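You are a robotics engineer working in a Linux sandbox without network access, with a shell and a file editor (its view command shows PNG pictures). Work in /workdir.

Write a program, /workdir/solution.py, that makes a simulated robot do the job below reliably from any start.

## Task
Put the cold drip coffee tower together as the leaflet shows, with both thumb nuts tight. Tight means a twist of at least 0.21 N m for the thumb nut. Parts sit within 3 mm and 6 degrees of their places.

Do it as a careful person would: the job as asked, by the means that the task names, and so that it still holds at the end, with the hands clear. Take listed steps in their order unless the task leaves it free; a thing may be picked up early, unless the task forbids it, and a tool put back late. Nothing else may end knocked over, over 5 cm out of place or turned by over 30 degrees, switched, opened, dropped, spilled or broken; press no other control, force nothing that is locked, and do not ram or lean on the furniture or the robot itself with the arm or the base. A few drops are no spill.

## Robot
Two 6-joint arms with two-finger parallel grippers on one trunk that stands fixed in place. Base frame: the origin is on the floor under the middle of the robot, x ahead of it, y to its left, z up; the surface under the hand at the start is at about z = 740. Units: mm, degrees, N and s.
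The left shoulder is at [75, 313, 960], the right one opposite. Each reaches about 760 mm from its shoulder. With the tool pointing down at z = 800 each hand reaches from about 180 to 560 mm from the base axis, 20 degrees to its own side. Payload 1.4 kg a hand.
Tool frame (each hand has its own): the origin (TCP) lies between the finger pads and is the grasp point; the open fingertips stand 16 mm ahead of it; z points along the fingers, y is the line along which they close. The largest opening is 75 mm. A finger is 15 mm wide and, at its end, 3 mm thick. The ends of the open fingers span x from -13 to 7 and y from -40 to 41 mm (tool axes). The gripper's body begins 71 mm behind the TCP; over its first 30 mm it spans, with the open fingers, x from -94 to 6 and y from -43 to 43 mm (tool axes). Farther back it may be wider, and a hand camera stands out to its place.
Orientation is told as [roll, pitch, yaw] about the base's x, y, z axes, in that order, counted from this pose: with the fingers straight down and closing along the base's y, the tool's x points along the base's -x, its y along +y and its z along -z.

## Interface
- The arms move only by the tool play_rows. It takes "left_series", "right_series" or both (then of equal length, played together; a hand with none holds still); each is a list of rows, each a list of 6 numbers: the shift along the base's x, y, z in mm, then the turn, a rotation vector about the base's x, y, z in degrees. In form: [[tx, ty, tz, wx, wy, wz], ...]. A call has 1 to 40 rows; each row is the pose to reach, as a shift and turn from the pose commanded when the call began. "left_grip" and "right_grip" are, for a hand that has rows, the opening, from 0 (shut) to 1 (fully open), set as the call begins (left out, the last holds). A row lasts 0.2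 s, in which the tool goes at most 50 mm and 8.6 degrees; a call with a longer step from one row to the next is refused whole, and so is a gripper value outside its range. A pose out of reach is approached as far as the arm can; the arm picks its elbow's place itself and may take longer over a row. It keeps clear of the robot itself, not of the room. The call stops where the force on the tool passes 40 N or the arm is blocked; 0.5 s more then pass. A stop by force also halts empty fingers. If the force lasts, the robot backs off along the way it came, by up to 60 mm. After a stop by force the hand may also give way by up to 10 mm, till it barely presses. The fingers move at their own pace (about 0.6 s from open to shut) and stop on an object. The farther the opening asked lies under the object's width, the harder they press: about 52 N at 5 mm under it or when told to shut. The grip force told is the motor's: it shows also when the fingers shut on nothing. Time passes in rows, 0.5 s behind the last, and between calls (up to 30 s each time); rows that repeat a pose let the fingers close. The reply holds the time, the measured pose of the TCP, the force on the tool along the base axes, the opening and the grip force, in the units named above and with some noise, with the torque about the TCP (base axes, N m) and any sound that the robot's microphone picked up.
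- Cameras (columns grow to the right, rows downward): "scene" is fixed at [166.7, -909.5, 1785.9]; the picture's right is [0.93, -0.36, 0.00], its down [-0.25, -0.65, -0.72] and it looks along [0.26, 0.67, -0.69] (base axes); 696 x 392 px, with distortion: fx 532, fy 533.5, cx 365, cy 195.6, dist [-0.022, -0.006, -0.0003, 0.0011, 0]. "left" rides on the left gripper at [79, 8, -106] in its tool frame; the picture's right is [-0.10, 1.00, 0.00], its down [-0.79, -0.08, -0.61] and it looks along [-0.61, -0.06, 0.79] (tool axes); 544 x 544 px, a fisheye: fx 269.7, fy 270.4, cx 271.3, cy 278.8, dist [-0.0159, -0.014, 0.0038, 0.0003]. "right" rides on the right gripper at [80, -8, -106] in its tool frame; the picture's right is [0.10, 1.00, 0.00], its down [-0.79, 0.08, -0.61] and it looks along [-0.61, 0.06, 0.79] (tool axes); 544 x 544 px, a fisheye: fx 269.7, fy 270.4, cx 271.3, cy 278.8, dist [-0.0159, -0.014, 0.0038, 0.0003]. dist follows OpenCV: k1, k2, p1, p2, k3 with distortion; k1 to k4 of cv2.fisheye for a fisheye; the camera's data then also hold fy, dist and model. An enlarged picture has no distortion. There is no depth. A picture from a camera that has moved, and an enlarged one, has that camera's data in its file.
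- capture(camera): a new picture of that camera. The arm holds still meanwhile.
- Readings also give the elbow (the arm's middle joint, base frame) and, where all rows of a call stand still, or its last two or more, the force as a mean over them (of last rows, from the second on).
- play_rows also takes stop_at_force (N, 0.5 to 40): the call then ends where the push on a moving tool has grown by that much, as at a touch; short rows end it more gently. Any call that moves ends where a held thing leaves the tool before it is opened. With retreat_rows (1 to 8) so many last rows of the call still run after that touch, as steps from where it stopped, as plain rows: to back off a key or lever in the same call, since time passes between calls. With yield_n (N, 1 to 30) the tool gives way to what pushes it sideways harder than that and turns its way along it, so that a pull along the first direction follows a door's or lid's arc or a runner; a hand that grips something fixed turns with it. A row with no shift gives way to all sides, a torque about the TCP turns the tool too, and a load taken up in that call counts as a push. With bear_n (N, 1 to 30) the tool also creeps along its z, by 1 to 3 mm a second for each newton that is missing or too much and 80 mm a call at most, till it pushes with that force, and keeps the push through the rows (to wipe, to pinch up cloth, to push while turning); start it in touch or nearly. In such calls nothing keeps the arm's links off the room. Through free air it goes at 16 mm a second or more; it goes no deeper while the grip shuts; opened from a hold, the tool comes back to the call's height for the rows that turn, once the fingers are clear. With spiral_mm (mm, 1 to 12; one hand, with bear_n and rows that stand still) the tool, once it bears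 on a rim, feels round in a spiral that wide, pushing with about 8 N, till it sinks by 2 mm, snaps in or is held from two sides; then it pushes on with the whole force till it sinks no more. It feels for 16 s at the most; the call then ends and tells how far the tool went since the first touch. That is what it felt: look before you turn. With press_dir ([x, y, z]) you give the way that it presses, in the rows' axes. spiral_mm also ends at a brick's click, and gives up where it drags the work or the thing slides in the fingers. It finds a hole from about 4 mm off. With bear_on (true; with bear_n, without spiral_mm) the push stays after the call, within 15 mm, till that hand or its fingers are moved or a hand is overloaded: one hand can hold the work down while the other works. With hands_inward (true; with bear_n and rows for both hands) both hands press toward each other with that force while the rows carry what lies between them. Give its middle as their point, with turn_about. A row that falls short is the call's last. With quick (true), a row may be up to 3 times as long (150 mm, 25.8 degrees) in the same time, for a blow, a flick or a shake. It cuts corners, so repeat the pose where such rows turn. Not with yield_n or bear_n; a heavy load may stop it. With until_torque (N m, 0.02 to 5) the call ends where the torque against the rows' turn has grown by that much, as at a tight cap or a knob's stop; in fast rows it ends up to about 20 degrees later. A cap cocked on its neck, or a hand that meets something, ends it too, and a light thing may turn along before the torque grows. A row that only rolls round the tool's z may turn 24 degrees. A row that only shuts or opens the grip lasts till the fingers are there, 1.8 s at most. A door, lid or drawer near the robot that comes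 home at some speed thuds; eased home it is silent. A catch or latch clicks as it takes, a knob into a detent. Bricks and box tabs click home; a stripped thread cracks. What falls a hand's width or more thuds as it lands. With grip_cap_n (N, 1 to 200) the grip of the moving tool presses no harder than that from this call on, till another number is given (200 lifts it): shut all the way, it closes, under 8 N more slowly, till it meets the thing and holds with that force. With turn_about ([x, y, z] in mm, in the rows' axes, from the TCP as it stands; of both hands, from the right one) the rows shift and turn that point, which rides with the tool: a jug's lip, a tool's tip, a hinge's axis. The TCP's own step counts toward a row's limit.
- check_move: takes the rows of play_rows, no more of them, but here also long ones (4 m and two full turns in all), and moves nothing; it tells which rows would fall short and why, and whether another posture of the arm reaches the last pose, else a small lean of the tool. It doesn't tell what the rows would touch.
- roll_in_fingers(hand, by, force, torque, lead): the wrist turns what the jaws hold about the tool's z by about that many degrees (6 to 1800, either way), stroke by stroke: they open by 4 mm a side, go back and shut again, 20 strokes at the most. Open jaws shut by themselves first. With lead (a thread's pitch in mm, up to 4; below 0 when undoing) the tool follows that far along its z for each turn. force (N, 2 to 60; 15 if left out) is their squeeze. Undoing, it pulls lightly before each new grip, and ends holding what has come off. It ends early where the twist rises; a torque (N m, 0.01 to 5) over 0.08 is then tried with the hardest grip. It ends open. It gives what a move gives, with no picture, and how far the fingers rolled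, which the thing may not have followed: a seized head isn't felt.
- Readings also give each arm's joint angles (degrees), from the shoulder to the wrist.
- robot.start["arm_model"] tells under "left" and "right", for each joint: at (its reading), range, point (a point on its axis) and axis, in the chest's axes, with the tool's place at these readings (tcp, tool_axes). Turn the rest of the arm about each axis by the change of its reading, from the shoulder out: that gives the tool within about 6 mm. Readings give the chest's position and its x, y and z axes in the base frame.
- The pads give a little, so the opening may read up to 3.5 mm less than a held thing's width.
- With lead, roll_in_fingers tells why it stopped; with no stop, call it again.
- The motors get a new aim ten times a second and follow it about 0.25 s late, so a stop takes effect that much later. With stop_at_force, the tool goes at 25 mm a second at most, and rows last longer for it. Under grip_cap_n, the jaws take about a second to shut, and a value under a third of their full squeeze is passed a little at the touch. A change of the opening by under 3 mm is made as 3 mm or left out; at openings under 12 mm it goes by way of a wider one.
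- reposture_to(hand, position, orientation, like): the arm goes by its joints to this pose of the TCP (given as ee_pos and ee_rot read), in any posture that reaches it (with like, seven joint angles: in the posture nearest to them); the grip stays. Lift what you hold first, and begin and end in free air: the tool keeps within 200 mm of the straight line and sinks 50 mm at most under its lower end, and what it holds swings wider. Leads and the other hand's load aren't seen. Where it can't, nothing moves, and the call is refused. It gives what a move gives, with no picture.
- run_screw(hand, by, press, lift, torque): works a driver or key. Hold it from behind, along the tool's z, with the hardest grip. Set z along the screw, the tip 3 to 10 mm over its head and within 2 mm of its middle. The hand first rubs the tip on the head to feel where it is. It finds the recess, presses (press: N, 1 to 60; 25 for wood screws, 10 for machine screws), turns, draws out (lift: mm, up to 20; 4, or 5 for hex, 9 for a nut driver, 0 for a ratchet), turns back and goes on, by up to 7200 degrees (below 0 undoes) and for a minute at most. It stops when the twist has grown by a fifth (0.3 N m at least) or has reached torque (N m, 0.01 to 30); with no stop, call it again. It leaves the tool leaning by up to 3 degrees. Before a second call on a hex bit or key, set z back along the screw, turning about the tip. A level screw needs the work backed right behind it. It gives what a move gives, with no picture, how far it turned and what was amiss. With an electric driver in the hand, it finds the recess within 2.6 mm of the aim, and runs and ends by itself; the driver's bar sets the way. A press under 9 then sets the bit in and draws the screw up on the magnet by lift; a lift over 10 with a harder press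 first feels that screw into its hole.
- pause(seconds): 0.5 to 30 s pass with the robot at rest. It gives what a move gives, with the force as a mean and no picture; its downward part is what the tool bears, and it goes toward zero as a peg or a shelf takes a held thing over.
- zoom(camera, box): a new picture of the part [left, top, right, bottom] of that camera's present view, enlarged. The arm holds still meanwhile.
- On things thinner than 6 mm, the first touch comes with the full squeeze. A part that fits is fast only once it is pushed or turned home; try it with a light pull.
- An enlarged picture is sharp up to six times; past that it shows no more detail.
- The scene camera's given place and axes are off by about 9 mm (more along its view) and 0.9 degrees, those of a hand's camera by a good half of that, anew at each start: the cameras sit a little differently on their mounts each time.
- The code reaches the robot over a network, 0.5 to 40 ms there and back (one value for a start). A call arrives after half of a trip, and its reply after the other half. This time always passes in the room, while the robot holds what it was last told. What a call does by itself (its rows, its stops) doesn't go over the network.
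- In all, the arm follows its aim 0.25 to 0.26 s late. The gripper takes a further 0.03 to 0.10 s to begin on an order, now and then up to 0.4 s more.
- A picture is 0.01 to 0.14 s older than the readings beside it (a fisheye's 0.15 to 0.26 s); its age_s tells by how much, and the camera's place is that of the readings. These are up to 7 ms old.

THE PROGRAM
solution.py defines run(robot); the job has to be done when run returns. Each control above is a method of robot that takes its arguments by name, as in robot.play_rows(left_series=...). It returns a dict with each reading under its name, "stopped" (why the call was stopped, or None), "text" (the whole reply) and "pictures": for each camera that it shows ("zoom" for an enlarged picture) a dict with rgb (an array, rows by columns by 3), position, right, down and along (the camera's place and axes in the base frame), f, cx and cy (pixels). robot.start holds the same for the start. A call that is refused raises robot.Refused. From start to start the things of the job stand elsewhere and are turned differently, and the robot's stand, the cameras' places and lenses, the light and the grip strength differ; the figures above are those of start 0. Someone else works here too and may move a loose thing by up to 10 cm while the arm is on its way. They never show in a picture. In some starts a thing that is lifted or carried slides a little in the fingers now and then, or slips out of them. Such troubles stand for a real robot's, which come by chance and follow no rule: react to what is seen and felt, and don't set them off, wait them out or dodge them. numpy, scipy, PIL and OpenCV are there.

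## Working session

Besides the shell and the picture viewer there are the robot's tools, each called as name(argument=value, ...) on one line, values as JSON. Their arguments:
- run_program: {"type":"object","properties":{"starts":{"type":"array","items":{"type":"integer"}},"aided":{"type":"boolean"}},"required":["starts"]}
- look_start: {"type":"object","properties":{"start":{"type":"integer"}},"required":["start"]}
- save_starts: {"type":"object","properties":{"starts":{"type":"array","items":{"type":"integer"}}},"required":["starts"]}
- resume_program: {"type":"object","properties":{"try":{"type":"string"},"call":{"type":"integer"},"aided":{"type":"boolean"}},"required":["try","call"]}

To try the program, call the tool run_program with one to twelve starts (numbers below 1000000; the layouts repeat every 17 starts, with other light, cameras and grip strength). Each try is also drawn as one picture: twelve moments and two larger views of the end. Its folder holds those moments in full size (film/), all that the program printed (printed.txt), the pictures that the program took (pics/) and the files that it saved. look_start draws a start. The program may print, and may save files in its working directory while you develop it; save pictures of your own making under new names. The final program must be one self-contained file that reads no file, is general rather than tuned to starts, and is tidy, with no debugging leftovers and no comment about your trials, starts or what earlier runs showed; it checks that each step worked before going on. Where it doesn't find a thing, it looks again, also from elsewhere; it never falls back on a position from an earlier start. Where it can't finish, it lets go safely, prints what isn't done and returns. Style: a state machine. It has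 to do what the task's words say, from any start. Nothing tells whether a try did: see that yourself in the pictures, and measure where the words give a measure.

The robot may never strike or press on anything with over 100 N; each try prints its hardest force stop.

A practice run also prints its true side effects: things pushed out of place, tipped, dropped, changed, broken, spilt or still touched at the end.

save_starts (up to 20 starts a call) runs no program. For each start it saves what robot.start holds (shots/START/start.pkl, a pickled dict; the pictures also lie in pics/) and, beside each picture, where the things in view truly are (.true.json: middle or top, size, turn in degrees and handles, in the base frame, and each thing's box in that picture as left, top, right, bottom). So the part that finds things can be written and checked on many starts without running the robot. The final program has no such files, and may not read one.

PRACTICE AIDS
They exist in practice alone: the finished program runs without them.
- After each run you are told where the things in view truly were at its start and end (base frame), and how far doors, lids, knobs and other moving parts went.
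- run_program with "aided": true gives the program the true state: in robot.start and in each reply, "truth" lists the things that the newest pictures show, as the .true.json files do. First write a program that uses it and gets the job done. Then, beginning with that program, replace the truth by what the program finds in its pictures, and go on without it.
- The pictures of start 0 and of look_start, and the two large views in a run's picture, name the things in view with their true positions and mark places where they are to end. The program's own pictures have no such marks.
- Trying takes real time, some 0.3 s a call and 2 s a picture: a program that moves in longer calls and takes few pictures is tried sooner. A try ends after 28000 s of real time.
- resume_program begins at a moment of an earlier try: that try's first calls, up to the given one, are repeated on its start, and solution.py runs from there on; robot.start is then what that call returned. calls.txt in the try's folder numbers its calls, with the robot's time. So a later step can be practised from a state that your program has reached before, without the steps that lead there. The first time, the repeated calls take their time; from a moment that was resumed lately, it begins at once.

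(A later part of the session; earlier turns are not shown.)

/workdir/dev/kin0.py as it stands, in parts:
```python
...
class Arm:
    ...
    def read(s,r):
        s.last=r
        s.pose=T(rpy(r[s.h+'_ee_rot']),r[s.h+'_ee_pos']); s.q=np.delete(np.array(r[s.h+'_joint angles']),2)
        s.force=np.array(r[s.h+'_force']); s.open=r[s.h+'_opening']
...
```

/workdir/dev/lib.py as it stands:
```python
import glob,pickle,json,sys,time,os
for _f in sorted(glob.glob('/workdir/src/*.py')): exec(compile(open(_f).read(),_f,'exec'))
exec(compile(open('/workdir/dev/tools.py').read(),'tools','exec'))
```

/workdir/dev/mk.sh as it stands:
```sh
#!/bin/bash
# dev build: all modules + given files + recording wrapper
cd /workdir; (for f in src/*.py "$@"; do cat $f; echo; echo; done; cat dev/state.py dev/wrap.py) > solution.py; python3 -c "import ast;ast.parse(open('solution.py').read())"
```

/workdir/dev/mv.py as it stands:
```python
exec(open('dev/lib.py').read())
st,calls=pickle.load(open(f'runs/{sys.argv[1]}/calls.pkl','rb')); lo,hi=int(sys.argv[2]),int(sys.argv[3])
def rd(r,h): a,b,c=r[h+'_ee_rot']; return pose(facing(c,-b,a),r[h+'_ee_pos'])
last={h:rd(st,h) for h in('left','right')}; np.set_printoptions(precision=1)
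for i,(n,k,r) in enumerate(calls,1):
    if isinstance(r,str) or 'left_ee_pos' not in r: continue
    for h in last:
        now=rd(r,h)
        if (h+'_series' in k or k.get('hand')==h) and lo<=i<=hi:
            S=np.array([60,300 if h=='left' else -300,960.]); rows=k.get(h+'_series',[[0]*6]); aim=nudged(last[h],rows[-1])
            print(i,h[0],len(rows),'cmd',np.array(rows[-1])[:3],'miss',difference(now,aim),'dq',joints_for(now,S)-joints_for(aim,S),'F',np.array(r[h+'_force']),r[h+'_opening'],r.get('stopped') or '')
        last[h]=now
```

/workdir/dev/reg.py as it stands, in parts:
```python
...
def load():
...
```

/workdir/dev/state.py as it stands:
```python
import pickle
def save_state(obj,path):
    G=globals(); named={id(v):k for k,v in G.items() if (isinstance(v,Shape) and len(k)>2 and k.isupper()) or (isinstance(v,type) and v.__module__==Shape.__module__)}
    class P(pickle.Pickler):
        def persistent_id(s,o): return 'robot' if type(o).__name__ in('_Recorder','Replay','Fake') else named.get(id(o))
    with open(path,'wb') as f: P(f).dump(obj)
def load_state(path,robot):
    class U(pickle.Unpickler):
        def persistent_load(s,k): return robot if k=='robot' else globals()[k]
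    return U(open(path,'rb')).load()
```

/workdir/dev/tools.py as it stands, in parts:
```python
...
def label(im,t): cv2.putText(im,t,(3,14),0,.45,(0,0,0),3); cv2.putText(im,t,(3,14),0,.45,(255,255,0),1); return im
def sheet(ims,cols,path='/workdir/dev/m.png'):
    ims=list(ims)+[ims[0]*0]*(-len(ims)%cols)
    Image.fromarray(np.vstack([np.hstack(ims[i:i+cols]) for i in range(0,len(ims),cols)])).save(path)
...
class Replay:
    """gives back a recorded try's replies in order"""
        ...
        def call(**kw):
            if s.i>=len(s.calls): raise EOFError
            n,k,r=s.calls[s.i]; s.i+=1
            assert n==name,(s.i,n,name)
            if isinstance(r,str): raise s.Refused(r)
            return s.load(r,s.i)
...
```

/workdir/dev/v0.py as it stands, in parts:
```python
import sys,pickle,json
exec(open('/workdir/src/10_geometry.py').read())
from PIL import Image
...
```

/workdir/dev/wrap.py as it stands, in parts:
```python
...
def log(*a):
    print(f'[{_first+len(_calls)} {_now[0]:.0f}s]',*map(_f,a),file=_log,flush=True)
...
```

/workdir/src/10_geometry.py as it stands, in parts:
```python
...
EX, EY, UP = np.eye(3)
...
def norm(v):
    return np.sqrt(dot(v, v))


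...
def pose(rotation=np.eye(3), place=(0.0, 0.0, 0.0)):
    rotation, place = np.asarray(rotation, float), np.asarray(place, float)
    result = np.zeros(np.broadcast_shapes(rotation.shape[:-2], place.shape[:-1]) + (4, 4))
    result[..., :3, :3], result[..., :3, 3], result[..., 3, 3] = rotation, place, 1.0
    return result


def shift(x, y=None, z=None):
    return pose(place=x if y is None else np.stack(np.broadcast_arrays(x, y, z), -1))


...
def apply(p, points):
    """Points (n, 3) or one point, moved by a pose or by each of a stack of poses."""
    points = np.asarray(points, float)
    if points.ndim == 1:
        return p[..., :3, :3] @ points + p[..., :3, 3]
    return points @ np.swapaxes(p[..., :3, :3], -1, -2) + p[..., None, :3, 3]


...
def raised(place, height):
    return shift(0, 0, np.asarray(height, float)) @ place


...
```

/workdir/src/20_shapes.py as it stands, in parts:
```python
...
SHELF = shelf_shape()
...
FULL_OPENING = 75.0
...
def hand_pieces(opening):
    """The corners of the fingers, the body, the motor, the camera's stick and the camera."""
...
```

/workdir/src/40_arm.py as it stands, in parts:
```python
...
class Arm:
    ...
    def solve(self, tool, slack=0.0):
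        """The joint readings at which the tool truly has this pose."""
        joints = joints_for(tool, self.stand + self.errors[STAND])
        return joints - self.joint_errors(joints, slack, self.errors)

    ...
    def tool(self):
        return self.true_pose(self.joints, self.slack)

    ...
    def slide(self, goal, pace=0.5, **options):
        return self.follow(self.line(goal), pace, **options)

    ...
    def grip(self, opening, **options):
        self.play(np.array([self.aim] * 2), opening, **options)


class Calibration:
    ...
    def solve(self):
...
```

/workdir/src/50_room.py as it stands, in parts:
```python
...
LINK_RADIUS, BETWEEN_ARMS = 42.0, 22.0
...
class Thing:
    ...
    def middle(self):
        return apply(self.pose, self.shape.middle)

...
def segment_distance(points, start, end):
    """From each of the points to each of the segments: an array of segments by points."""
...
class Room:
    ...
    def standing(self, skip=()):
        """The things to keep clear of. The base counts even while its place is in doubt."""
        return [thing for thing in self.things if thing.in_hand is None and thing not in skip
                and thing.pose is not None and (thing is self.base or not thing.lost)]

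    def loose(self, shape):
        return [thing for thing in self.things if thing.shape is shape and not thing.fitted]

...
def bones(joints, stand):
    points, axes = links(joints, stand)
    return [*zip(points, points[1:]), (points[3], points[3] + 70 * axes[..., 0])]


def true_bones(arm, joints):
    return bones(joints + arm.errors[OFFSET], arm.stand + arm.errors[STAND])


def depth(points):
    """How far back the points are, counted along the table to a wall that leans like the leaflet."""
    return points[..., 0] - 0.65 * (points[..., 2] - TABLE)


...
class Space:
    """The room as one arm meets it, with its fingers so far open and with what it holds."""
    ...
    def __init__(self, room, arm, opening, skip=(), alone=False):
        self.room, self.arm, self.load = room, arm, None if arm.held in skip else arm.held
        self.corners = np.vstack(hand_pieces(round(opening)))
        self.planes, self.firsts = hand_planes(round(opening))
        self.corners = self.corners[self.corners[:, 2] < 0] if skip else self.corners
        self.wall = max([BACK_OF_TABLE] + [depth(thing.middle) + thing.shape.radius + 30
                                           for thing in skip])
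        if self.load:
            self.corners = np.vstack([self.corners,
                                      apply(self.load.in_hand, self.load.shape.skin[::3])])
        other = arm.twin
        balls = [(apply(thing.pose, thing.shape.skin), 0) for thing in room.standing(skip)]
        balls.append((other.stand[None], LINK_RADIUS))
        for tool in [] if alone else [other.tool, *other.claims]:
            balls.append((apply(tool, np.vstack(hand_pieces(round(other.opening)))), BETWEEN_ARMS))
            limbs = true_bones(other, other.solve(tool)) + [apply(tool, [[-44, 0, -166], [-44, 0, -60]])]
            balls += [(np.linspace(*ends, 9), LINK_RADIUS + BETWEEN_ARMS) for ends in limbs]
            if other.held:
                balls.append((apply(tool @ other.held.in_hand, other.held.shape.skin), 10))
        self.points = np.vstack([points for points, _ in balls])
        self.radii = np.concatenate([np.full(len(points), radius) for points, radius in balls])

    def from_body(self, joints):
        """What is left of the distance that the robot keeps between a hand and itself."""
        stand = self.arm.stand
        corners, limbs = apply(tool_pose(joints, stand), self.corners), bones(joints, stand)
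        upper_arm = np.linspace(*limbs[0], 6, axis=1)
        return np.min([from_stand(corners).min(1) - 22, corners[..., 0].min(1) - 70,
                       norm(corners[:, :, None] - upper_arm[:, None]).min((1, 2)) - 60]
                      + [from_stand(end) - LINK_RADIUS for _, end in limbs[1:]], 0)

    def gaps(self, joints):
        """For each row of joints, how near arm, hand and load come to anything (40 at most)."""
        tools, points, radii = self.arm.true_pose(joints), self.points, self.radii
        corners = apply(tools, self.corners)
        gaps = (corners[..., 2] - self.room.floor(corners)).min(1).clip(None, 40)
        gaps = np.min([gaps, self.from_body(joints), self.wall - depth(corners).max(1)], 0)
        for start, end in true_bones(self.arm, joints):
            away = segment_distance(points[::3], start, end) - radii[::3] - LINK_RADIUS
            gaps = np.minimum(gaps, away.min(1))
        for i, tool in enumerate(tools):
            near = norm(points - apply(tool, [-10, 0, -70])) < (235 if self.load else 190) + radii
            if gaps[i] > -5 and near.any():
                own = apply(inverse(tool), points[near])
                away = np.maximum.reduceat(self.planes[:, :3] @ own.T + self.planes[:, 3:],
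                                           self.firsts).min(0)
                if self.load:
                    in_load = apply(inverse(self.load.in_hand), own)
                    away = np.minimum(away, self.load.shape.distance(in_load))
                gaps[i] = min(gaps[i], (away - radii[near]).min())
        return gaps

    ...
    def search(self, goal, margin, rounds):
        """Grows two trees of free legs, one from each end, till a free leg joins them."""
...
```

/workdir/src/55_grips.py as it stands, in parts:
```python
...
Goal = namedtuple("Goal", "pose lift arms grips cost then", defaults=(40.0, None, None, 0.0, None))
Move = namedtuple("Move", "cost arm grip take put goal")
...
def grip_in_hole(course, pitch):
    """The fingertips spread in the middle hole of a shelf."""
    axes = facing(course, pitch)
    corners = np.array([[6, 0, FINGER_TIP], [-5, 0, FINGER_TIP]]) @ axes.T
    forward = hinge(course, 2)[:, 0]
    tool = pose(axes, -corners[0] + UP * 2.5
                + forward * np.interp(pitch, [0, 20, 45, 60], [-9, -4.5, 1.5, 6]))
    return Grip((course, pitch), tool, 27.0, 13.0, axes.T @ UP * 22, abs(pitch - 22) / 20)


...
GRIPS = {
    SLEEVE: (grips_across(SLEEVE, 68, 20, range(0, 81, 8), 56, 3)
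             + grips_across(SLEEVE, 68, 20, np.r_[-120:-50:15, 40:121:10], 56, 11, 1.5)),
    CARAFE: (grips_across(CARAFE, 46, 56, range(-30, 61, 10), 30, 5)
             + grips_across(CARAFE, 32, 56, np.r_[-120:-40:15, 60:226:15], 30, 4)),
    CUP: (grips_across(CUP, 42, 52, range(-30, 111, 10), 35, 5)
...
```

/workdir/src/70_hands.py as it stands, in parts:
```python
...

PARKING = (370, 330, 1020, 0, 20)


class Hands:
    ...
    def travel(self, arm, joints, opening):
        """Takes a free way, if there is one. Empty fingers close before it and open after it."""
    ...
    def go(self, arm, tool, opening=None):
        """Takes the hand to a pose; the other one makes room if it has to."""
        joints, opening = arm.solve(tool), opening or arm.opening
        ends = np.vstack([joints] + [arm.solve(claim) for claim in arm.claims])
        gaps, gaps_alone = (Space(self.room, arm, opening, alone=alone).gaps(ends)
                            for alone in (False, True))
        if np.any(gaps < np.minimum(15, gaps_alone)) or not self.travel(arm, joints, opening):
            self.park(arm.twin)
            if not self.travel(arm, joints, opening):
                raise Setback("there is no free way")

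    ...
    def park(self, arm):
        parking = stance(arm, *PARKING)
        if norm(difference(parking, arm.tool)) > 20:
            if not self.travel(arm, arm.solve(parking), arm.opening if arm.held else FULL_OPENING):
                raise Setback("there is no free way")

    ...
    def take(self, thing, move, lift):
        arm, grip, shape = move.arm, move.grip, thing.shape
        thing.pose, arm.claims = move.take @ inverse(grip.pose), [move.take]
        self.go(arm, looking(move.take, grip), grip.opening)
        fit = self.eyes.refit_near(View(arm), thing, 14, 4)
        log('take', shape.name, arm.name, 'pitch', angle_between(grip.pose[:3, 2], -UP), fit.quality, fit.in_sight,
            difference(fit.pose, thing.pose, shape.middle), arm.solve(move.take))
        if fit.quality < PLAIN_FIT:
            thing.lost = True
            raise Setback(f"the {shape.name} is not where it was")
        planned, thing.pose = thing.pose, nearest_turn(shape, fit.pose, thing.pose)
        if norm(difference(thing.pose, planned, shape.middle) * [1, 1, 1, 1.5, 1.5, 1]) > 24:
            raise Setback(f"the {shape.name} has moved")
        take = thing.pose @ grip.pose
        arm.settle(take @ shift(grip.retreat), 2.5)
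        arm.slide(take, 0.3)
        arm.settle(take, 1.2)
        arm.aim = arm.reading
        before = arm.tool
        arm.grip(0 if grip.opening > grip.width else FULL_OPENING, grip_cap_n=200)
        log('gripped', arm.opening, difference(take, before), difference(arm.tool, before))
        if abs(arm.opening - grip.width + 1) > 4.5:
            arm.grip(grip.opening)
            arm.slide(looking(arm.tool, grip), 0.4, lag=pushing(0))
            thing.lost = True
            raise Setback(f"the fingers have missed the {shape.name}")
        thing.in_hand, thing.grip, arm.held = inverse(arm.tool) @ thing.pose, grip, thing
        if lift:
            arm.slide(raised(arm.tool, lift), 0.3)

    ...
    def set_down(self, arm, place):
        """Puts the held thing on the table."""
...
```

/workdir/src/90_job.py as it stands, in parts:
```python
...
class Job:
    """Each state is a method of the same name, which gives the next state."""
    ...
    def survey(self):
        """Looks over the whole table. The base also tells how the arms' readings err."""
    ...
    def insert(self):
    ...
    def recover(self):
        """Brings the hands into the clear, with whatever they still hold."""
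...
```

```bash
cd /workdir; export OMP_NUM_THREADS=1 OPENBLAS_NUM_THREADS=1; cat > /tmp/a.py <<'E'
exec(open('dev/lib.py').read())
rp=Replay('034_start9'); job=Job(rp); L,R=job.arms
for n in (289,290):
    r=rp.calls[n][2]; L.read(r); R.read(r)
    print(Space(job.room,L,13).gaps(L.joints[None]),Space(job.room,R,75).gaps(R.joints[None]))
    for a,b in((L,R),(R,L)):
        for k,(s,e) in enumerate(bones(a.joints,a.stand)):
            print(a.name,k,[round(segment_distance(apply(b.tool,p),s[None],e[None]).min()) for p in hand_pieces(round(b.opening))], 'tcp',segment_distance(b.tool[None,:3,3],s[None],e[None]).min())
E
python3 /tmp/a.py; sed -n '1,/^FULL_OPENING/p' src/20_shapes.py | sed -n '/^def base_shape\|^TABLE\|^PLATE\|^ROD_X/,$p' | head -5; cat src/35_finder.py
```

```text
[-3.47] [-28.23]
left 0 [211, 180, 272, 252, 160, 155, 162, 202, 239] tcp 273.45248481762223
left 1 [104, 61, 131, 103, 60, 67, 100, 157, 232] tcp 167.79858606657012
left 2 [121, 91, 132, 104, 102, 115, 126, 196, 266] tcp 169.1703967631497
left 3 [124, 126, 140, 133, 140, 164, 166, 220, 261] tcp 141.55220536122602
right 0 [672, 651, 668, 645, 619, 600, 513, 556, 542] tcp 695.58991723794
right 1 [475, 452, 475, 452, 429, 400, 298, 377, 380] tcp 498.4356569758143
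right 2 [407, 384, 408, 385, 359, 332, 233, 310, 309] tcp 431.3512851646532
right 3 [407, 384, 408, 385, 359, 332, 233, 310, 309] tcp 431.35128516465323
[-5.13] [-29.66]
left 0 [209, 178, 270, 250, 159, 153, 162, 200, 238] tcp 272.0697869961552
left 1 [102, 59, 130, 103, 59, 66, 100, 156, 231] tcp 165.6691133753382
left 2 [120, 91, 131, 105, 103, 116, 127, 197, 266] tcp 167.499389128711
left 3 [125, 128, 142, 136, 143, 167, 169, 222, 262] tcp 142.39577296844007
right 0 [674, 653, 670, 647, 621, 602, 515, 558, 544] tcp 697.7129159978717
right 1 [478, 455, 478, 455, 432, 403, 302, 380, 384] tcp 501.6827588610065
right 2 [410, 387, 411, 388, 363, 335, 236, 313, 313] tcp 434.3946251903382
right 3 [410, 387, 411, 388, 363, 335, 236, 313, 313] tcp 434.3946251903382
TABLE = 740.0
BOARD_THICKNESS = 8.0
PLATE, ROD_X, ROD_TOP, SPIGOT = 22.0, 72.0, 226.0, 22.0

Outline = namedtuple("Outline", "points along outward weight")
# ----------------------------------------------------------------------------------------------
# Finding things: colour tells where to try a shape, and its edges decide.
# ----------------------------------------------------------------------------------------------

# Ranges of brightness, redness and yellowness, as logarithms and counted from the table's white.
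COLOURS = {
    "black": [(-4.0, -1.3), (-0.1, 0.27), (-0.2, 1.6)],
    "walnut": [(-1.7, -0.42), (0.22, 0.56), (0.15, 1.5)],
    "brass": [(-1.2, 0.2), (-0.2, 0.19), (0.8, 3.0)],
    "tan": [(-0.75, 0.2), (0.06, 0.22), (0.2, 0.8)],
    "red": [(-1.5, 0.1), (0.58, 2.0), (-0.1, 2.0)],
    "blue": [(-2.3, 0.0), (-1.0, -0.06), (-1.2, -0.1)],
    "cream": [(-1.2, 0.3), (-0.03, 0.13), (-0.05, 0.3)],
}
COLOUR_AXES = np.array([[1, 1, 0], [0, -1.18, 1], [0, 0.18, -1]])
COLOUR_SOFTNESS = np.array([0.07, 0.018, 0.04])
COVER = {CARAFE: 0.45, CUP: 0.7}  # how much less of their colour these show than other things
MAP_STEP = 3.0
MAP_X, MAP_Y = np.arange(160, 900, MAP_STEP), np.arange(-780, 660, MAP_STEP)
FARTHEST_THING = 790.0
GOOD_FIT = 0.5


def resting_ways(shape, tipped):
    """Rotations in which a shape may be found: as it normally stands, or tipped."""
    if not shape.round:
        yaws = hinge(np.arange(0, 180, 5), 2)
        if not tipped:
            return yaws
        return np.vstack([yaws @ turn(tip) for tip in ([10, 0, 0], [-10, 0, 0], [90, 0, 0])])
    if not tipped:
        return np.eye(3)[None]
    ways = [hinge(180, 1)]
    for tilt in (22, 45, 68, 90, 112, 140):
        count = int(np.clip(shape.radius * np.sin(np.radians(tilt)) * 0.7, 10, 28))
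        ways += list(hinge(np.arange(count) * 360 / count, 2) @ hinge(tilt, 1))
    return np.array(ways)


@lru_cache(maxsize=None)
def rough_outline(shape, *eye):
    outline = shape.outline(np.array(eye) + 0.1)
    return Outline(*(column[::len(column) // 80 + 1] for column in outline))


def table_white(view):
    """The colour of the bare table, which is the palest thing on it."""
    points = grid(spaced(200, 680, 15), np.clip(view.eye[1], -250, 250) + spaced(-300, 300, 15), [TABLE])
    colours = sample(view.whole.blurred(0.7), view.pixels(points[view.open_to(points, [])])[None])[0]
    return np.median(colours[colours[:, 2] >= np.percentile(colours[:, 2], 65)], 0)


class Finder:
    """Searches one view for things that are not known yet."""

    def __init__(self, view, floor, known):
        self.view, self.floor, self.known = view, floor, list(known)
        self.tones = np.log((view.whole.blurred(0.7) + 6) / (table_white(view) + 6)) @ COLOUR_AXES
        self.map = grid(MAP_X, MAP_Y, [TABLE + 4])
        self.map_pixels = view.pixels(self.map)
        self.unexplained = view.open_to(self.map, self.known)
        self.colours = {}

    def colour(self, name):
        """How well each pixel suits the colour, from 0 to 1."""
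        if name not in self.colours:
            low, high = np.transpose(COLOURS[name])
            inside = np.minimum(self.tones - low, high - self.tones) / COLOUR_SOFTNESS
            self.colours[name] = np.prod(0.5 + 0.5 * np.tanh(inside / 2), -1).astype(np.float32)
        return self.colours[name]

    def colour_share(self, shape, pixels):
        share = sample(self.colour(shape.colour), pixels)[..., 0].mean(-1)
        return np.minimum(share / (0.75 * COVER.get(shape, 1.0)), 1.0)

    def explain(self, shape, place):
        self.known.append((shape, place))
        self.unexplained &= self.view.open_to(self.map, [(shape, place)], 3.0)

    def busy(self, mask, pixels):
        """Where edges run in all directions. They give away what is as pale as the table."""
        slopes = sample(self.view.whole.slopes(1.0), pixels)
        slopes *= (mask & (norm(slopes) > 0.27))[..., None]
        total, aligned = (cv2.GaussianBlur(a, (0, 0), 20 / MAP_STEP) for a in (norm(slopes), slopes))
        mixed = total - norm(aligned)
        return (mixed > np.maximum(0.75 * cv2.dilate(mixed, np.ones((25, 25))), 0.012)).astype(np.uint8)

    def patches(self, shape, near):
        """For each patch of the shape's colour, points of the table that it may be seen before."""
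        size = (len(MAP_X), len(MAP_Y))
        pixels = self.map_pixels.reshape(size + (2,))
        mask = (sample(self.colour(shape.colour), pixels)[..., 0] > 0.45).astype(np.uint8)
        mask = cv2.morphologyEx(mask, cv2.MORPH_OPEN, np.ones((2, 2)))
        mask &= self.unexplained.reshape(size)
        if shape is CUP:
            mask = self.busy(mask, pixels)
        if near is not None:
            centre, radius = near
            sight = unit(self.map - self.view.eye)
            mask &= (norm(cross(sight, centre - self.view.eye)) < radius).reshape(size)
        hollow = norm(shape.core - shape.core.mean(0)).min()
        disc = cv2.getStructuringElement(cv2.MORPH_ELLIPSE, (2 * int(hollow / MAP_STEP) + 3,) * 2)
        count, labels = cv2.connectedComponents(cv2.dilate(mask, disc))
        areas = np.bincount(labels[mask > 0], minlength=count) * MAP_STEP ** 2
        least = 0.15 * np.prod(np.sort(np.ptp(shape.core, axis=0) + 6)[1:]) * COVER.get(shape, 1.0) ** 2
        stride = 1 if shape.round else 2 if shape.radius < 130 else 3
        points = self.map.reshape(size + (3,))[::stride, ::stride]
        return [points[labels[::stride, ::stride] == label] for label in np.argsort(-areas)[:8]
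                if areas[label] > least]

    def resting(self, shape, ways, seeds):
        """The poses in which the shape, turned in these ways, rests in front of the seeds."""
        eye, centre = self.view.eye, ways @ shape.core.mean(0)
        over = centre[:, 2] - (ways[:, 2] @ shape.skin.T).min(1)
        points = seeds + 0 * centre
        for _ in range(2):
            height = over + (TABLE if shape in (BOARD, BASE) else self.floor(points))
            points = eye + (seeds - eye) * ((height - eye[2]) / (TABLE + 4 - eye[2]))[:, None]
        return pose(ways, points - centre)

    def rough_guesses(self, shape, seeds, ways, blur):
        """Slides the shape's picture over a few seeds. Gives merits, and their ways and seeds."""
        view, found = self.view, []
        middle = seeds[norm(seeds - seeds.mean(0)).argmin()]
        offsets = (view.pixels(seeds) - view.pixels(middle))[:, None]
        for way, place in zip(ways, self.resting(shape, ways, middle)):
            share = self.colour_share(shape, view.pixels(apply(place, shape.core)) + offsets)
            best = np.flatnonzero(share > max(0.35, 0.7 * share.max()))
            if len(best) and place[0, 3] < FARTHEST_THING + shape.radius:
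                eye = (view.eye - place[:3, 3]) @ way
                if shape.round:
                    place, eye = place @ pose(hinge(heading(eye), 2)), [norm(eye[:2]), 0, eye[2]]
                outline = rough_outline(shape, *np.round(np.divide(eye, 50)) * 50)
                merit = (view.support(outline, view.to_camera @ place, blur, offsets[best])
                         * (0.3 + 0.7 * share[best]))
                found += [(merit[i], way, seeds[best[i]]) for i in np.argsort(-merit)[:3]]
        return found

    def guesses(self, shape, seeds, ways):
        """The likeliest poses of the shape, at rest, in front of these points of the table."""
        blur = 1.0 if shape.round else 1.0 + shape.radius / 70
        parts = np.ceil((np.ptp(seeds, axis=0) + 1) / 75)
        cells = (seeds - seeds.min(0)) * parts // (np.ptp(seeds, axis=0) + 1) @ [1, 100, 0]
        rough = [guess for cell in np.unique(cells)
                 for guess in self.rough_guesses(shape, seeds[cells == cell], ways, blur)]
        if not rough:
            return []
        _, ways, seeds = map(np.array, zip(*sorted(rough, key=first)[:-90:-1]))
        steps = grid(*[np.array([-1, 0, 1]) * (1.5 + shape.radius / 40)] * 2, [0], [0], [0],
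                     np.array([-1, 0, 1]) * (6 if shape.round else 2))
        found = []
        for place in distinct(shape, self.resting(shape, ways, seeds), 5, 16):
            places, support = self.view.match(shape, place, steps, blur)
            merit = support * (0.3 + 0.7 * self.colour_share(
                shape, self.view.pixels(apply(places, shape.core))))
            found.append((merit.max(), places[merit.argmax()]))
        return distinct(shape, [place for _, place in sorted(found, key=first)[::-1]], 7, 5)

    def merit(self, shape, fit):
        share = self.colour_share(shape, self.view.pixels(apply(fit.pose[None], shape.core)))[0]
        return fit.quality * (0.5 + 0.5 * share) * min(1.0, 0.4 + fit.in_sight)

    def candidates(self, shape, near):
        """Fits that may be the shape. near is None, or a point and a distance to keep to."""
        view, found, tilt = self.view, [], np.degrees(12 / shape.radius)
        spread = within([25, 25, 3], [tilt, tilt, 20])
        for seeds in self.patches(shape, near):
            guesses = [guess for tipped in (False, True)[:1 + (shape is not BOARD)]
                       for guess in self.guesses(shape, seeds, resting_ways(shape, tipped))]
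            fits = [view.fit(shape, guess, (shape.radius / 12 + 3, 5, 3, 2), guess, spread)
                    for guess in guesses]
            found += sorted(((self.merit(shape, fit), fit) for fit in fits), key=first)[-3:]
        return [(merit, fit.pose) for merit, fit in found if merit > 0.6 * GOOD_FIT]


class Search:
    """Looks for things in several views at once. A find has to hold in all that show it."""

    def __init__(self, views, floor, known):
        self.finders = [Finder(view, floor, known) for view in views]

    def judged(self, shape, place):
        """The merit of a place in all views, and the place that suits them best."""
        seen, lean = [], 900 / shape.radius ** 1.3
        for finder in self.finders:
            view = finder.view
            if view.open_to(apply(place, shape.skin[::7])).mean() > 0.3:
                across = turn_onto(UP, unit(place[:3, 3] - view.eye)).T
                steps = grid(*[spaced(-8, 8, 2)] * 2, [0]) @ across
                places, support = view.match(shape, place, np.hstack([steps, 0 * steps]), 1.0)
                start = places[(support - norm(steps) / 400).argmax()]
                seen.append((finder, view.fit(shape, start, (4, 3), place, within(6, lean))))
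        if not seen:
            return 0.0, place
        finders, fits = zip(*seen)
        views, merits, weights = [finder.view for finder in finders], [0.2], [0.15]
        place, last = fused(shape, views, fits).pose, []
        for finder, fit in seen:
            sight = apply(place, shape.middle) - finder.view.eye
            aside = difference(fit.pose, place, shape.middle)[:3]
            start = shift(aside - unit(sight) * dot(aside, unit(sight))) @ place
            last.append(finder.view.fit(shape, start, (3, 2, 1.3), start, within(2.5, lean / 3)))
            merits.append(finder.merit(shape, last[-1]) - (norm(start[:3, 3] - place[:3, 3]) / 25) ** 2)
            weights.append((last[-1].in_sight * 400 / norm(sight)) ** 2)
        return np.average(merits, weights=weights), fused(shape, views, last).pose

    def find(self, shape, count=1, near=None):
        """Up to count finds of the shape, as merits and poses, the best first."""
        for finder in self.finders:
            finder.view.in_front = finder.known
        ranked = sorted((pair for finder in self.finders for pair in finder.candidates(shape, near)),
                        key=first, reverse=True)
        places = distinct(shape, [place for _, place in ranked], 5, 8 + 6 * count)
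        found = []
        for merit, place in sorted((self.judged(shape, place) for place in places), key=first, reverse=True):
            if merit > 0.72 * GOOD_FIT and len(found) < count and not any(
                    overlap(shape, place, *other) for other in self.finders[0].known):
                found.append((merit, place))
                for finder in self.finders:
                    finder.explain(shape, place)
        return found


def overlap(shape, place, other, other_place):
    """Whether two things would fill the same room."""
    inside = other.distance(apply(inverse(other_place) @ place, shape.skin))
    return (inside < 1).mean() > 0.3 or norm(apply(place, shape.middle) - apply(other_place, other.middle)) < 18


def apart(shape, place, other):
    """How far a shape is from one pose in the other, turns that leave it the same aside."""
    if shape.round:
        ends = np.array([[0, 0, 0], [0, 0, shape.height]])
        lean = np.radians(angle_between(place[:3, 2], other[:3, 2])) * shape.radius * 0.7
        return max(norm(apply(place, ends) - apply(other, ends)).max(), lean)
    corner = shape.boxes[0][1]
    ends = np.array([corner, corner * [1, -1, 1]])
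    return min(norm(apply(place, ends) - apply(other @ spin(a), ends)).max() for a in (0, 180))


def distinct(shape, places, distance, count):
    """The first few of the places that are apart from each other."""
    chosen = []
    for place in places:
        if len(chosen) < count and all(apart(shape, place, other) > distance for other in chosen):
            chosen.append(place)
    return chosen


def nearest_turn(shape, place, like):
    """The same place for the shape, turned about its axis to lie as near to `like` as can be."""
    own = place[:3, :3].T @ like[:3, :3]
    angle = np.degrees(np.arctan2(own[1, 0] - own[0, 1], own[0, 0] + own[1, 1]))
    return place @ spin(angle if shape.round else 180 * round(angle / 180))
```

```bash
cd /workdir; cat > dev/ed.py <<'E'
def sub(f,a,b):
    import glob
    f=glob.glob(f'/workdir/src/{f}*')[0] if not f.endswith('.py') else '/workdir/'+f
    s=open(f).read(); assert s.count(a)==1,(f,a,s.count(a)); open(f,'w').write(s.replace(a,b))
def between(f,a,z,b):
    """replaces from a up to (not including) z"""
    import glob
    f=glob.glob(f'/workdir/src/{f}*')[0]; s=open(f).read(); assert s.count(a)==1,(f,a,s.count(a))
    i=s.index(a); j=s.index(z,i+1) if z else len(s); open(f,'w').write(s[:i]+b+s[j:])
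E
python3 - <<'E'
exec(open('/workdir/dev/ed.py').read())
sub('50','''def depth(points):''','''def arm_balls(arm, tool, opening):
    """Balls, as rows of centre and radius, that outline an arm with its hand at this pose."""
    limbs = true_bones(arm, arm.solve(tool)) + [apply(tool, [[-44, 0, -166], [-44, 0, -60]])]
    points = np.vstack([np.linspace(*ends, 9) for ends in limbs])
    corners = hand_pieces(round(opening)) + ([apply(arm.held.in_hand, arm.held.shape.skin[::3])]
                                             if arm.held else [])
    corners = apply(tool, np.vstack(corners))
    return np.vstack([np.insert(points, 3, LINK_RADIUS, 1), np.insert(corners, 3, 0, 1)])


def between_arms(arm, tool, opening):
    """How near an arm with its hand at this pose comes to the other one."""
    own, other = arm_balls(arm, tool, opening), arm_balls(arm.twin, arm.twin.tool, arm.twin.opening)
    return (norm(own[:, None, :3] - other[:, :3]) - own[:, 3:] - other[:, 3]).min()


def depth(points):''')
between('50','''        other = arm.twin
''','''    def from_body''','''        other = arm.twin
        balls = np.vstack([np.r_[other.stand, LINK_RADIUS][None]]
                          + [arm_balls(other, tool, other.opening) + [0, 0, 0, BETWEEN_ARMS]
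                             for tool in ([] if alone else [other.tool, *other.claims])])
        self.points = np.vstack([balls[:, :3]] + [apply(thing.pose, thing.shape.skin)
                                                  for thing in room.standing(skip)])
        self.radii = np.pad(balls[:, 3], (0, len(self.points) - len(balls)))
        self.sparse = np.r_[:len(balls), len(balls):len(self.points):3]

''')
sub('50','''            away = segment_distance(points[::3], start, end) - radii[::3] - LINK_RADIUS
''','''            away = segment_distance(points[self.sparse], start, end) - radii[self.sparse] - LINK_RADIUS
''')
between('70','''        ends = np.vstack([joints] + [arm.solve(claim)''','''            self.park(arm.twin)
            if not self.travel''','''        crowded = min(between_arms(arm, end, opening) for end in [tool, *arm.claims]) < 2.5 * BETWEEN_ARMS
        if crowded or not self.travel(arm, joints, opening):
''')
sub('55','-corners[0] + UP * 2.5','-corners[0] + UP * 1.5')
sub('70','''        arm.aim = arm.reading
        before = arm.tool
        arm.grip(0 if grip.opening > grip.width else FULL_OPENING, grip_cap_n=200)
''','''        before = arm.tool  # dev
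        if grip.opening > grip.width:
            arm.aim = arm.reading
            arm.grip(0, grip_cap_n=200)
        else:
            arm.aim = raised(arm.reading, -4)
            arm.grip(FULL_OPENING, grip_cap_n=SPREADING_FORCE)
''')
sub('70','''PARKING = (370, 330, 1020, 0, 20)
''','''PARKING = (370, 330, 1020, 0, 20)
SPREADING_FORCE = 9.0  # with much more, the tapered fingers climb out of a hole
''')
E
cat > dev/x8.py <<'E'
def run(robot):
    global SPREADING_FORCE
    job=Job(robot); job.survey(); hands=job.hands
    thing=min(job.room.loose(SHELF),key=lambda t:t.middle[0]); home=thing.pose
    for rep in range(3):
      for pitch in (32,42,52):
        for SPREADING_FORCE in (5,9,15):
            if pitch==32 and rep: continue
            holds=job.planner.holds(thing,Goal(thing.pose,grips=[g for g in GRIPS[SHELF] if g.name[1]==pitch]))
            if not holds: log('X',pitch,'none'); break
            (arm,_),(cost,take,g)=min(holds.items(),key=lambda kv:kv[1][0])
            try:
                hands.take(thing,Move(0,arm,g,take,take,None),42); o1=arm.opening; t=arm.tool; place=thing.pose
                arm.slide(shift(-60,0,70)@t,1); o2=arm.opening
                hands.set_down(arm,place)
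                log('X',pitch,SPREADING_FORCE,o1,o2)
            except Setback as e:
                log('X',pitch,SPREADING_FORCE,'FAIL',e); job.thing=thing; job.recover()
                if thing.lost: job.searches=0; job.search()
E
dev/mk.sh dev/x8.py
```

```text
(no output)
```

run_program(starts=[7,9], aided=true)

```text
start 7: the program ran to its end; ended at 532 s after 515 calls; force stops 0; side effects: none; picture: runs/035_start7/film.png
truly, at the start (base frame, mm): dripper base middle [486.0, 36.0, 853.0], turned 29.0 degrees; pillar sleeve middle [478.0, 389.0, 791.0], turned -98.0 degrees; pillar sleeve middle [482.0, -287.0, 791.0], turned -92.0 degrees; dripper shelf middle [710.0, 325.0, 754.0], turned -178.0 degrees; pillar sleeve middle [469.0, 320.0, 791.0], turned -98.0 degrees; pillar sleeve middle [484.0, -217.0, 791.0], turned -92.0 degrees; dripper shelf middle [554.0, 388.0, 754.0], turned 74.0 degrees; small carafe middle [576.0, -154.0, 781.0], turned -92.0 degrees; filter cup middle [685.0, -253.0, 776.0], turned 150.0 degrees; coffee sieve middle [438.0, -145.0, 769.0], turned 80.0 degrees; dripper tank middle [676.0, -157.0, 789.0], turned -92.0 degrees; knobbed lid middle [555.0, -297.0, 763.0], turned -1.0 degrees; thumb nut middle [487.0, 251.0, 756.0], turned 87.0 degrees; thumb nut middle [437.0, -298.0, 751.0], turned 104.0 degrees; dripper frame board middle [568.0, 307.0, 753.0], turned -98.0 degrees; dripper cup board middle [584.0, -220.0, 753.0], turned -92.0 degrees
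truly, at the end (base frame, mm): dripper base middle [486.0, 36.0, 853.0], turned 29.0 degrees; pillar sleeve middle [503.0, 387.0, 791.0], turned -99.0 degrees; pillar sleeve middle [482.0, -287.0, 791.0], turned -92.0 degrees; dripper shelf middle [728.0, 312.0, 754.0], turned -179.0 degrees; pillar sleeve middle [488.0, 318.0, 791.0], turned -91.0 degrees; pillar sleeve middle [484.0, -217.0, 791.0], turned -92.0 degrees; dripper shelf middle [622.0, 371.0, 754.0], turned 14.0 degrees; small carafe middle [576.0, -154.0, 781.0], turned -92.0 degrees; filter cup middle [685.0, -253.0, 776.0], turned 150.0 degrees; coffee sieve middle [438.0, -145.0, 769.0], turned 80.0 degrees; dripper tank middle [676.0, -157.0, 789.0], turned -92.0 degrees; knobbed lid middle [555.0, -297.0, 763.0], turned -1.0 degrees; thumb nut middle [498.0, 249.0, 756.0], turned 84.0 degrees; thumb nut middle [437.0, -298.0, 751.0], turned 104.0 degrees; dripper frame board middle [586.0, 298.0, 753.0], turned -102.0 degrees; dripper cup board middle [584.0, -220.0, 753.0], turned -92.0 degrees

start 9: the program ran to its end; ended at 118 s after 148 calls; force stops 0; side effects: none; picture: runs/035_start9/film.png
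truly, at the start (base frame, mm): dripper base middle [488.0, -11.0, 853.0], turned -165.0 degrees; pillar sleeve middle [477.0, 265.0, 791.0], turned -87.0 degrees; pillar sleeve middle [478.0, -333.0, 791.0], turned -87.0 degrees; dripper shelf middle [685.0, 176.0, 754.0], turned 73.0 degrees; pillar sleeve middle [480.0, 195.0, 791.0], turned -87.0 degrees; pillar sleeve middle [475.0, -263.0, 791.0], turned -87.0 degrees; dripper shelf middle [580.0, 200.0, 754.0], turned -88.0 degrees; small carafe middle [521.0, -178.0, 781.0], turned 77.0 degrees; filter cup middle [682.0, -327.0, 776.0], turned 15.0 degrees; coffee sieve middle [568.0, -259.0, 772.0], turned 10.0 degrees; dripper tank middle [689.0, -227.0, 789.0], turned 44.0 degrees; knobbed lid middle [560.0, -347.0, 763.0], turned -77.0 degrees; thumb nut middle [433.0, 223.0, 751.0], turned -75.0 degrees; thumb nut middle [448.0, -144.0, 750.0], turned 85.0 degrees; dripper frame board middle [580.0, 200.0, 753.0], turned -87.0 degrees; dripper cup board middle [575.0, -259.0, 753.0], turned -87.0 degrees
truly, at the end (base frame, mm): dripper base middle [488.0, -11.0, 853.0], turned -165.0 degrees; pillar sleeve middle [477.0, 265.0, 791.0], turned -87.0 degrees; pillar sleeve middle [478.0, -333.0, 791.0], turned -87.0 degrees; dripper shelf middle [685.0, 176.0, 754.0], turned 73.0 degrees; pillar sleeve middle [480.0, 195.0, 791.0], turned -87.0 degrees; dripper shelf middle [585.0, 205.0, 754.0], turned -90.0 degrees; small carafe middle [521.0, -178.0, 781.0], turned 77.0 degrees; filter cup middle [682.0, -327.0, 776.0], turned 15.0 degrees; coffee sieve middle [568.0, -259.0, 772.0], turned 10.0 degrees; dripper tank middle [689.0, -227.0, 789.0], turned 44.0 degrees; knobbed lid middle [560.0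, -347.0, 763.0], turned -77.0 degrees; thumb nut middle [433.0, 223.0, 751.0], turned -75.0 degrees; thumb nut middle [448.0, -144.0, 750.0], turned 85.0 degrees; dripper frame board middle [580.0, 200.0, 753.0], turned -87.0 degrees; dripper cup board middle [575.0, -259.0, 753.0], turned -87.0 degrees; leaflet middle [875.0, 46.0, 873.0], turned -95.0 degrees
```

```bash
cd /workdir; for s in 7 9; do echo == $s; grep "] X \|gripped\|stopped\|] held" runs/035_start$s/log.txt | sed 's/^\[\([0-9]*\) [0-9]*s\] gripped \([0-9.]*\).*/\1 g\2/; s/^\[[0-9]* [0-9]*s\] X/ /; s/the fingers have missed the shelf/missed/; s/the shelf has slipped out of the fingers/slipped/; s/^.*held \[[^]]*\] \[[^]]*\] \(\[[^]]*\]\).*/\1/; s/  */ /g' | tr '\n' ' ' | sed 's/ \([0-9]* g\)/\n\1/g'; echo; done
```

```text
== 7
104 g28.6 [ 0.6 1.6 0.5 -0.3 -3.5]  32 5 28.6 28.8  32 9 FAIL the shelf is not where it was
153 g29.1 [-3. -0.2 -4.3 2.7 17.4]  32 15 29.1 29.1
176 g29.4 [ 3.1 -0.5 -0.8 0.9 0.6]  42 5 29.4 29.4
199 g29.4 [ 2.9 -0.3 -0.5 0.8 0.6]  42 9 29.4 29.4
223 g29.7 [ 2.4 -1.1 -0.2 0.3 0.2]  42 15 29.7 29.7
245 g74.8  52 5 FAIL missed
278 g75.0  52 9 FAIL missed
311 g75.0  52 15 FAIL missed
345 g30.8  42 5 FAIL missed
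378 g29.4 [ 2.6 1.7 -0.3 -0.1 -0.1]  42 9 29.4 29.4
399 g29.7 [ 3.5 -1. -0.3 0.3 0.1]  42 15 29.7 29.7
422 g74.8  52 5 FAIL missed
454 g75.0  52 9 FAIL missed
489 g74.8  52 15 FAIL missed  42 none  52 none 
== 9
104 g75.0  32 5 FAIL missed
137 g27.4 [-1.1 -0. -0.6 0.2 -0.5]  32 9 27.7 27.7  32 none  42 none  52 none  42 none  52 none  42 none  52 none 
```

```bash
cd /workdir; python3 dev/mv.py 035_start9 100 106 | cut -c1-72,115-; python3 dev/mv.py 035_start9 133 138 | cut -c1-72,115-;  grep "take\|gripped\|found shelf" runs/035_start9/log.txt | cut -c1-150;  grep "take\|gripped\|found shelf\|set down" runs/035_start7/log.txt | cut -c1-150 | head -16; python3 dev/mv.py 035_start7 106 118 | cut -c1-72,115-
```

```text
101 l 5 cmd [  2.9   5.5 -32.3] miss [ 1.2 -2.5 -0.3 -0.  -0.1  0. ] dq .6  1.2] 12.9 
102 l 2 cmd [-1.2  2.5  0. ] miss [ 1.5 -0.1 -0.9  0.  -0.1  0.1] dq [ 0-0.8] 12.9 
103 l 5 cmd [ -1.1   0.3 -20.6] miss [-0.9 -1.6  2.3  0.  -0.2 -0.1] dq .2  1.3] 12.9 
104 l 2 cmd [0. 0. 0.] miss [ 8.3  0.1  9.   0.  -2.   0.1] dq [ 0.1 -0.75.0 
105 l 2 cmd [0. 0. 0.] miss [ -8.9   1.9 -11.4   0.2   2.3  -0. ] dq [ 0-0.1] 11.8 
106 l 6 cmd [-6.1 -3.3 46.6] miss [-2.   1.  -5.7 -0.   0.5 -0. ] dq [ 0-0.8] 11.8 
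134 l 5 cmd [  5.9   3.3 -30. ] miss [-0.7 -0.7  0.1 -0.1  0.3 -0.1] dq .   0.8] 11.5 
135 l 5 cmd [  1.2   1.5 -22.1] miss [ 1.3 -0.6  2.   0.1 -0.  -0.1] dq .6  1.1] 11.5 
136 l 2 cmd [-1.1  1.4 -2. ] miss [ 0.  -0.4 -0.9 -0.1 -0.4  0. ] dq [-0 1.4] 11.5 
137 l 2 cmd [0. 0. 0.] miss [ 0.   1.6  0.5  0.   0.1 -0.2] dq [ 0.2 -0.27.4 
138 l 7 cmd [-0.6  0.2 42. ] miss [ -3.8   1.6 -11.7   0.3   1.2   0.2]  -3.2 -1.9] 27.7 
[96 28s] found shelf 0.83 [569.6 205.  754.7] 0.39 -65.16
[96 28s] found shelf 0.81 [673.7 182.1 754.4] 0.15 46.18
[100 62s] take shelf left pitch 32.0 0.83 1.0 [-2.   3.  -5.4  0.5  0.1  0.1] [-16.4  50.8  81.7  19.6 -24.2 -43.2]
[104 68s] gripped 75.0 [ 0.5 -0.  -2.3 -0.   0.2 -0.1] [ 8.6 -0.5  8.5  0.1 -2.  -0.1]
[129 85s] found shelf 0.84 [568.4 207.1 756.3] 0.51 33.6
[133 93s] take shelf left pitch 32.0 0.85 0.99 [ 2.7  2.7 -6.6  1.  -0.3  0.3] [-15.7  49.6  83.4  18.  -22.3 -40.2]
[137 104s] gripped 27.4 [-0.1  0.4  0.9  0.1  0.4 -0. ] [-0.   1.1  0.7 -0.   0.1 -0.3]
[97 28s] found shelf 0.77 [699.9 329.9 754.9] 4.66 -6.29
[97 28s] found shelf 0.77 [543.6 392.1 755. ] 0.2 -173.08
[101 63s] take shelf left pitch 32.0 0.86 0.64 [-0.8  1.4 -2.3  0.  -0.1 -0.1] [  9.9  42.4 100.2   1.6  -2.2  -3.2]
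[104 73s] gripped 28.6 [ 0.8 -0.8 -0.6 -0.1 -0.  -0.1] [ 1.8  1.6  1.7 -0.  -0.4 -0.3]
[113 88s] set down [ 2.6 -0.4  0.2] [-2.5  1.3 -5.3 -0.1  0.6  0.3]
[120 94s] take shelf left pitch 32.0 0.4 0.62 [ 9.4  8.1 -1.6 -1.8  0.1  5.6] [ 10.   42.7 100.7   0.2  -1.8  -2.6]
[144 106s] found shelf 0.78 [551.9 400.4 753.9] 0.09 43.86
[148 112s] take shelf left pitch 32.0 0.71 0.82 [-0.5  0.8  0.2  0.2  0.1 -0.5] [14.4 45.9 93.   9.1 15.7 26.9]
[153 124s] gripped 29.1 [ 0.2 -0.4  1.2 -0.1 -0.   0. ] [ 0.8 -0.5  0.4 -0.3 -0.  -0. ]
[165 148s] set down [ 2.4  0.3 -2.7] [-2.2 -0.6 -2.4  0.2  0.4  0.2]
[172 154s] take shelf left pitch 42.0 0.8 0.8 [ 2.   0.2  0.1 -0.2 -0.2  0.1] [ 16.6  43.3 104.   -8.5  21.7  26.4]
[176 164s] gripped 29.4 [-0.   0.9  0.3 -0.   0.   0. ] [ 2.   0.4  2.3 -0.5 -0.5  0.1]
[188 179s] set down [ 2.2 -1.9 -0.2] [-2.1  1.3 -4.9  0.1  0.1  0.4]
[195 185s] take shelf left pitch 42.0 0.81 0.77 [ 0.5 -0.4  0.5  0.4  0.1 -0.1] [ 16.6  43.8 103.4  -8.5  22.5  26.3]
[199 195s] gripped 29.4 [-0.9  0.2  1.1  0.1 -0.1  0.1] [ 1.2  0.   3.3  0.1 -0.6 -0.1]
[211 211s] set down [ 1.3 -0.5 -0.6] [-1.  -0.1 -4.4  0.1  0.3  0.1]
106 l 6 cmd [-60.9   1.7  69.8] miss [ 0.9 -0.   0.8 -0.2 -0.1 -0.1] dq .3 -1.2] 28.8 
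108 l 8 cmd [ 64.6  -1.1 -63.2] miss [-1.1  0.4  2.3  0.2  0.   0.1] dq .1  0.7] 28.8 
111 l 6 cmd [  2.6  -3.9 -33.6] miss [ 0.9  0.1  1.  -0.1 -0.4  0.2] dq .  -0.5] 28.8 
112 l 2 cmd [-1.2  1.3 -0.8] miss [-0.4  0.7 -0.7  0.1 -0.1  0. ] dq [ 0-0.9] 28.8 
113 l 6 cmd [  0.9   0.9 -14.3] miss [ 1.8 -1.4  5.3 -0.1 -0.2 -0.4] dq  1.3] 28.8 
114 l 2 cmd [-0.5 -0.4  3.2] miss [ 0.6 -0.6 -3.   0.1 -0.3 -0. ] dq [-0-1.1] 28.8 
115 l 2 cmd [0. 0. 0.] miss [ 0.   2.   1.6  0.2 -0.2  0.4] dq [ 0.1 -0.12.9 
116 l 5 cmd [ 0.8  0.2 25.9] miss [-1.3 -0.4 -6.6 -0.3  0.7 -0.1] dq [ 0-0.3] 12.9 
118 l 4 cmd [-7.4 -3.5 23.2] miss [ 0.5  0.5  1.3  0.1 -0.1 -0.1] dq [ 0-1.4] 12.9 
```

```bash
cd /workdir; export OMP_NUM_THREADS=1 OPENBLAS_NUM_THREADS=1; ls runs/035_start7/pics | grep png | sed -n '88,104p' | tr '\n' ' '; cat dev/mont.py; sed -n '98,121p' runs/035_start7/calls.txt | cut -c1-60 | grep "zoom\|capture"
```

```text
137_zoom.png 138_zoom.png 139_zoom.png 140_zoom.png 141_zoom.png 144_left.png 145_zoom.png 146_zoom.png 147_zoom.png 148_zoom.png 152_left.png 153_zoom.png 154_zoom.png 155_zoom.png 156_zoom.png 160_left.png 161_zoom.png import sys
from PIL import Image
out=sys.argv[1]; cols=int(sys.argv[2]); size=int(sys.argv[3]); fs=sys.argv[4:]
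ims=[]
for f in fs:
    im=Image.open(f).convert('RGB')
    if im.size==(544,544): im=im.rotate(180)
    s=size/max(im.size); ims.append(im.resize((int(im.size[0]*s),int(im.size[1]*s)),Image.LANCZOS))
h=max(i.size[1] for i in ims)
W=Image.new('RGB',(size*cols,h*((len(ims)+cols-1)//cols)))
for i,im in enumerate(ims): W.paste(im,((i%cols)*size,(i//cols)*h))
W.save(out)
100 62.7 s capture
101 62.9 s zoom
109 82.3 s capture
110 82.5 s zoom
119 93.5 s capture
120 93.8 s zoom
```

```bash
cd /workdir; cat > dev/pic.py <<'E'
# pic.py run cols size call...: the pictures of these calls (turned upright) -> dev/m.png
exec(open('/workdir/dev/lib.py').read())
rp=Replay(sys.argv[1]); cols,size=int(sys.argv[2]),int(sys.argv[3]); ims=[]
d='/workdir/runs/'+sys.argv[1]; first_=int(open(d+'/from.txt').read().split('_')[-1][:-4]) if os.path.exists(d+'/from.txt') else 0
for n in map(int,sys.argv[4:]):
    r=rp.load(rp.calls[n-first_-1][2],n-first_); k,p=list(r['pictures'].items())[0]; im=p['rgb'] if k=='scene' else p['rgb'][::-1,::-1]
    s=size/max(im.shape[:2]); im=cv2.resize((255*(im/255.)**.8).astype(np.uint8),None,fx=s,fy=s,interpolation=cv2.INTER_AREA)[:size,:size]
    W=np.zeros((size,size,3),np.uint8); W[:im.shape[0],:im.shape[1]]=im; ims.append(label(W,str(n)))
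sheet(ims,cols)
E
python3 dev/pic.py 035_start7 3 440 101 110 120
```

```text
(no output)
```

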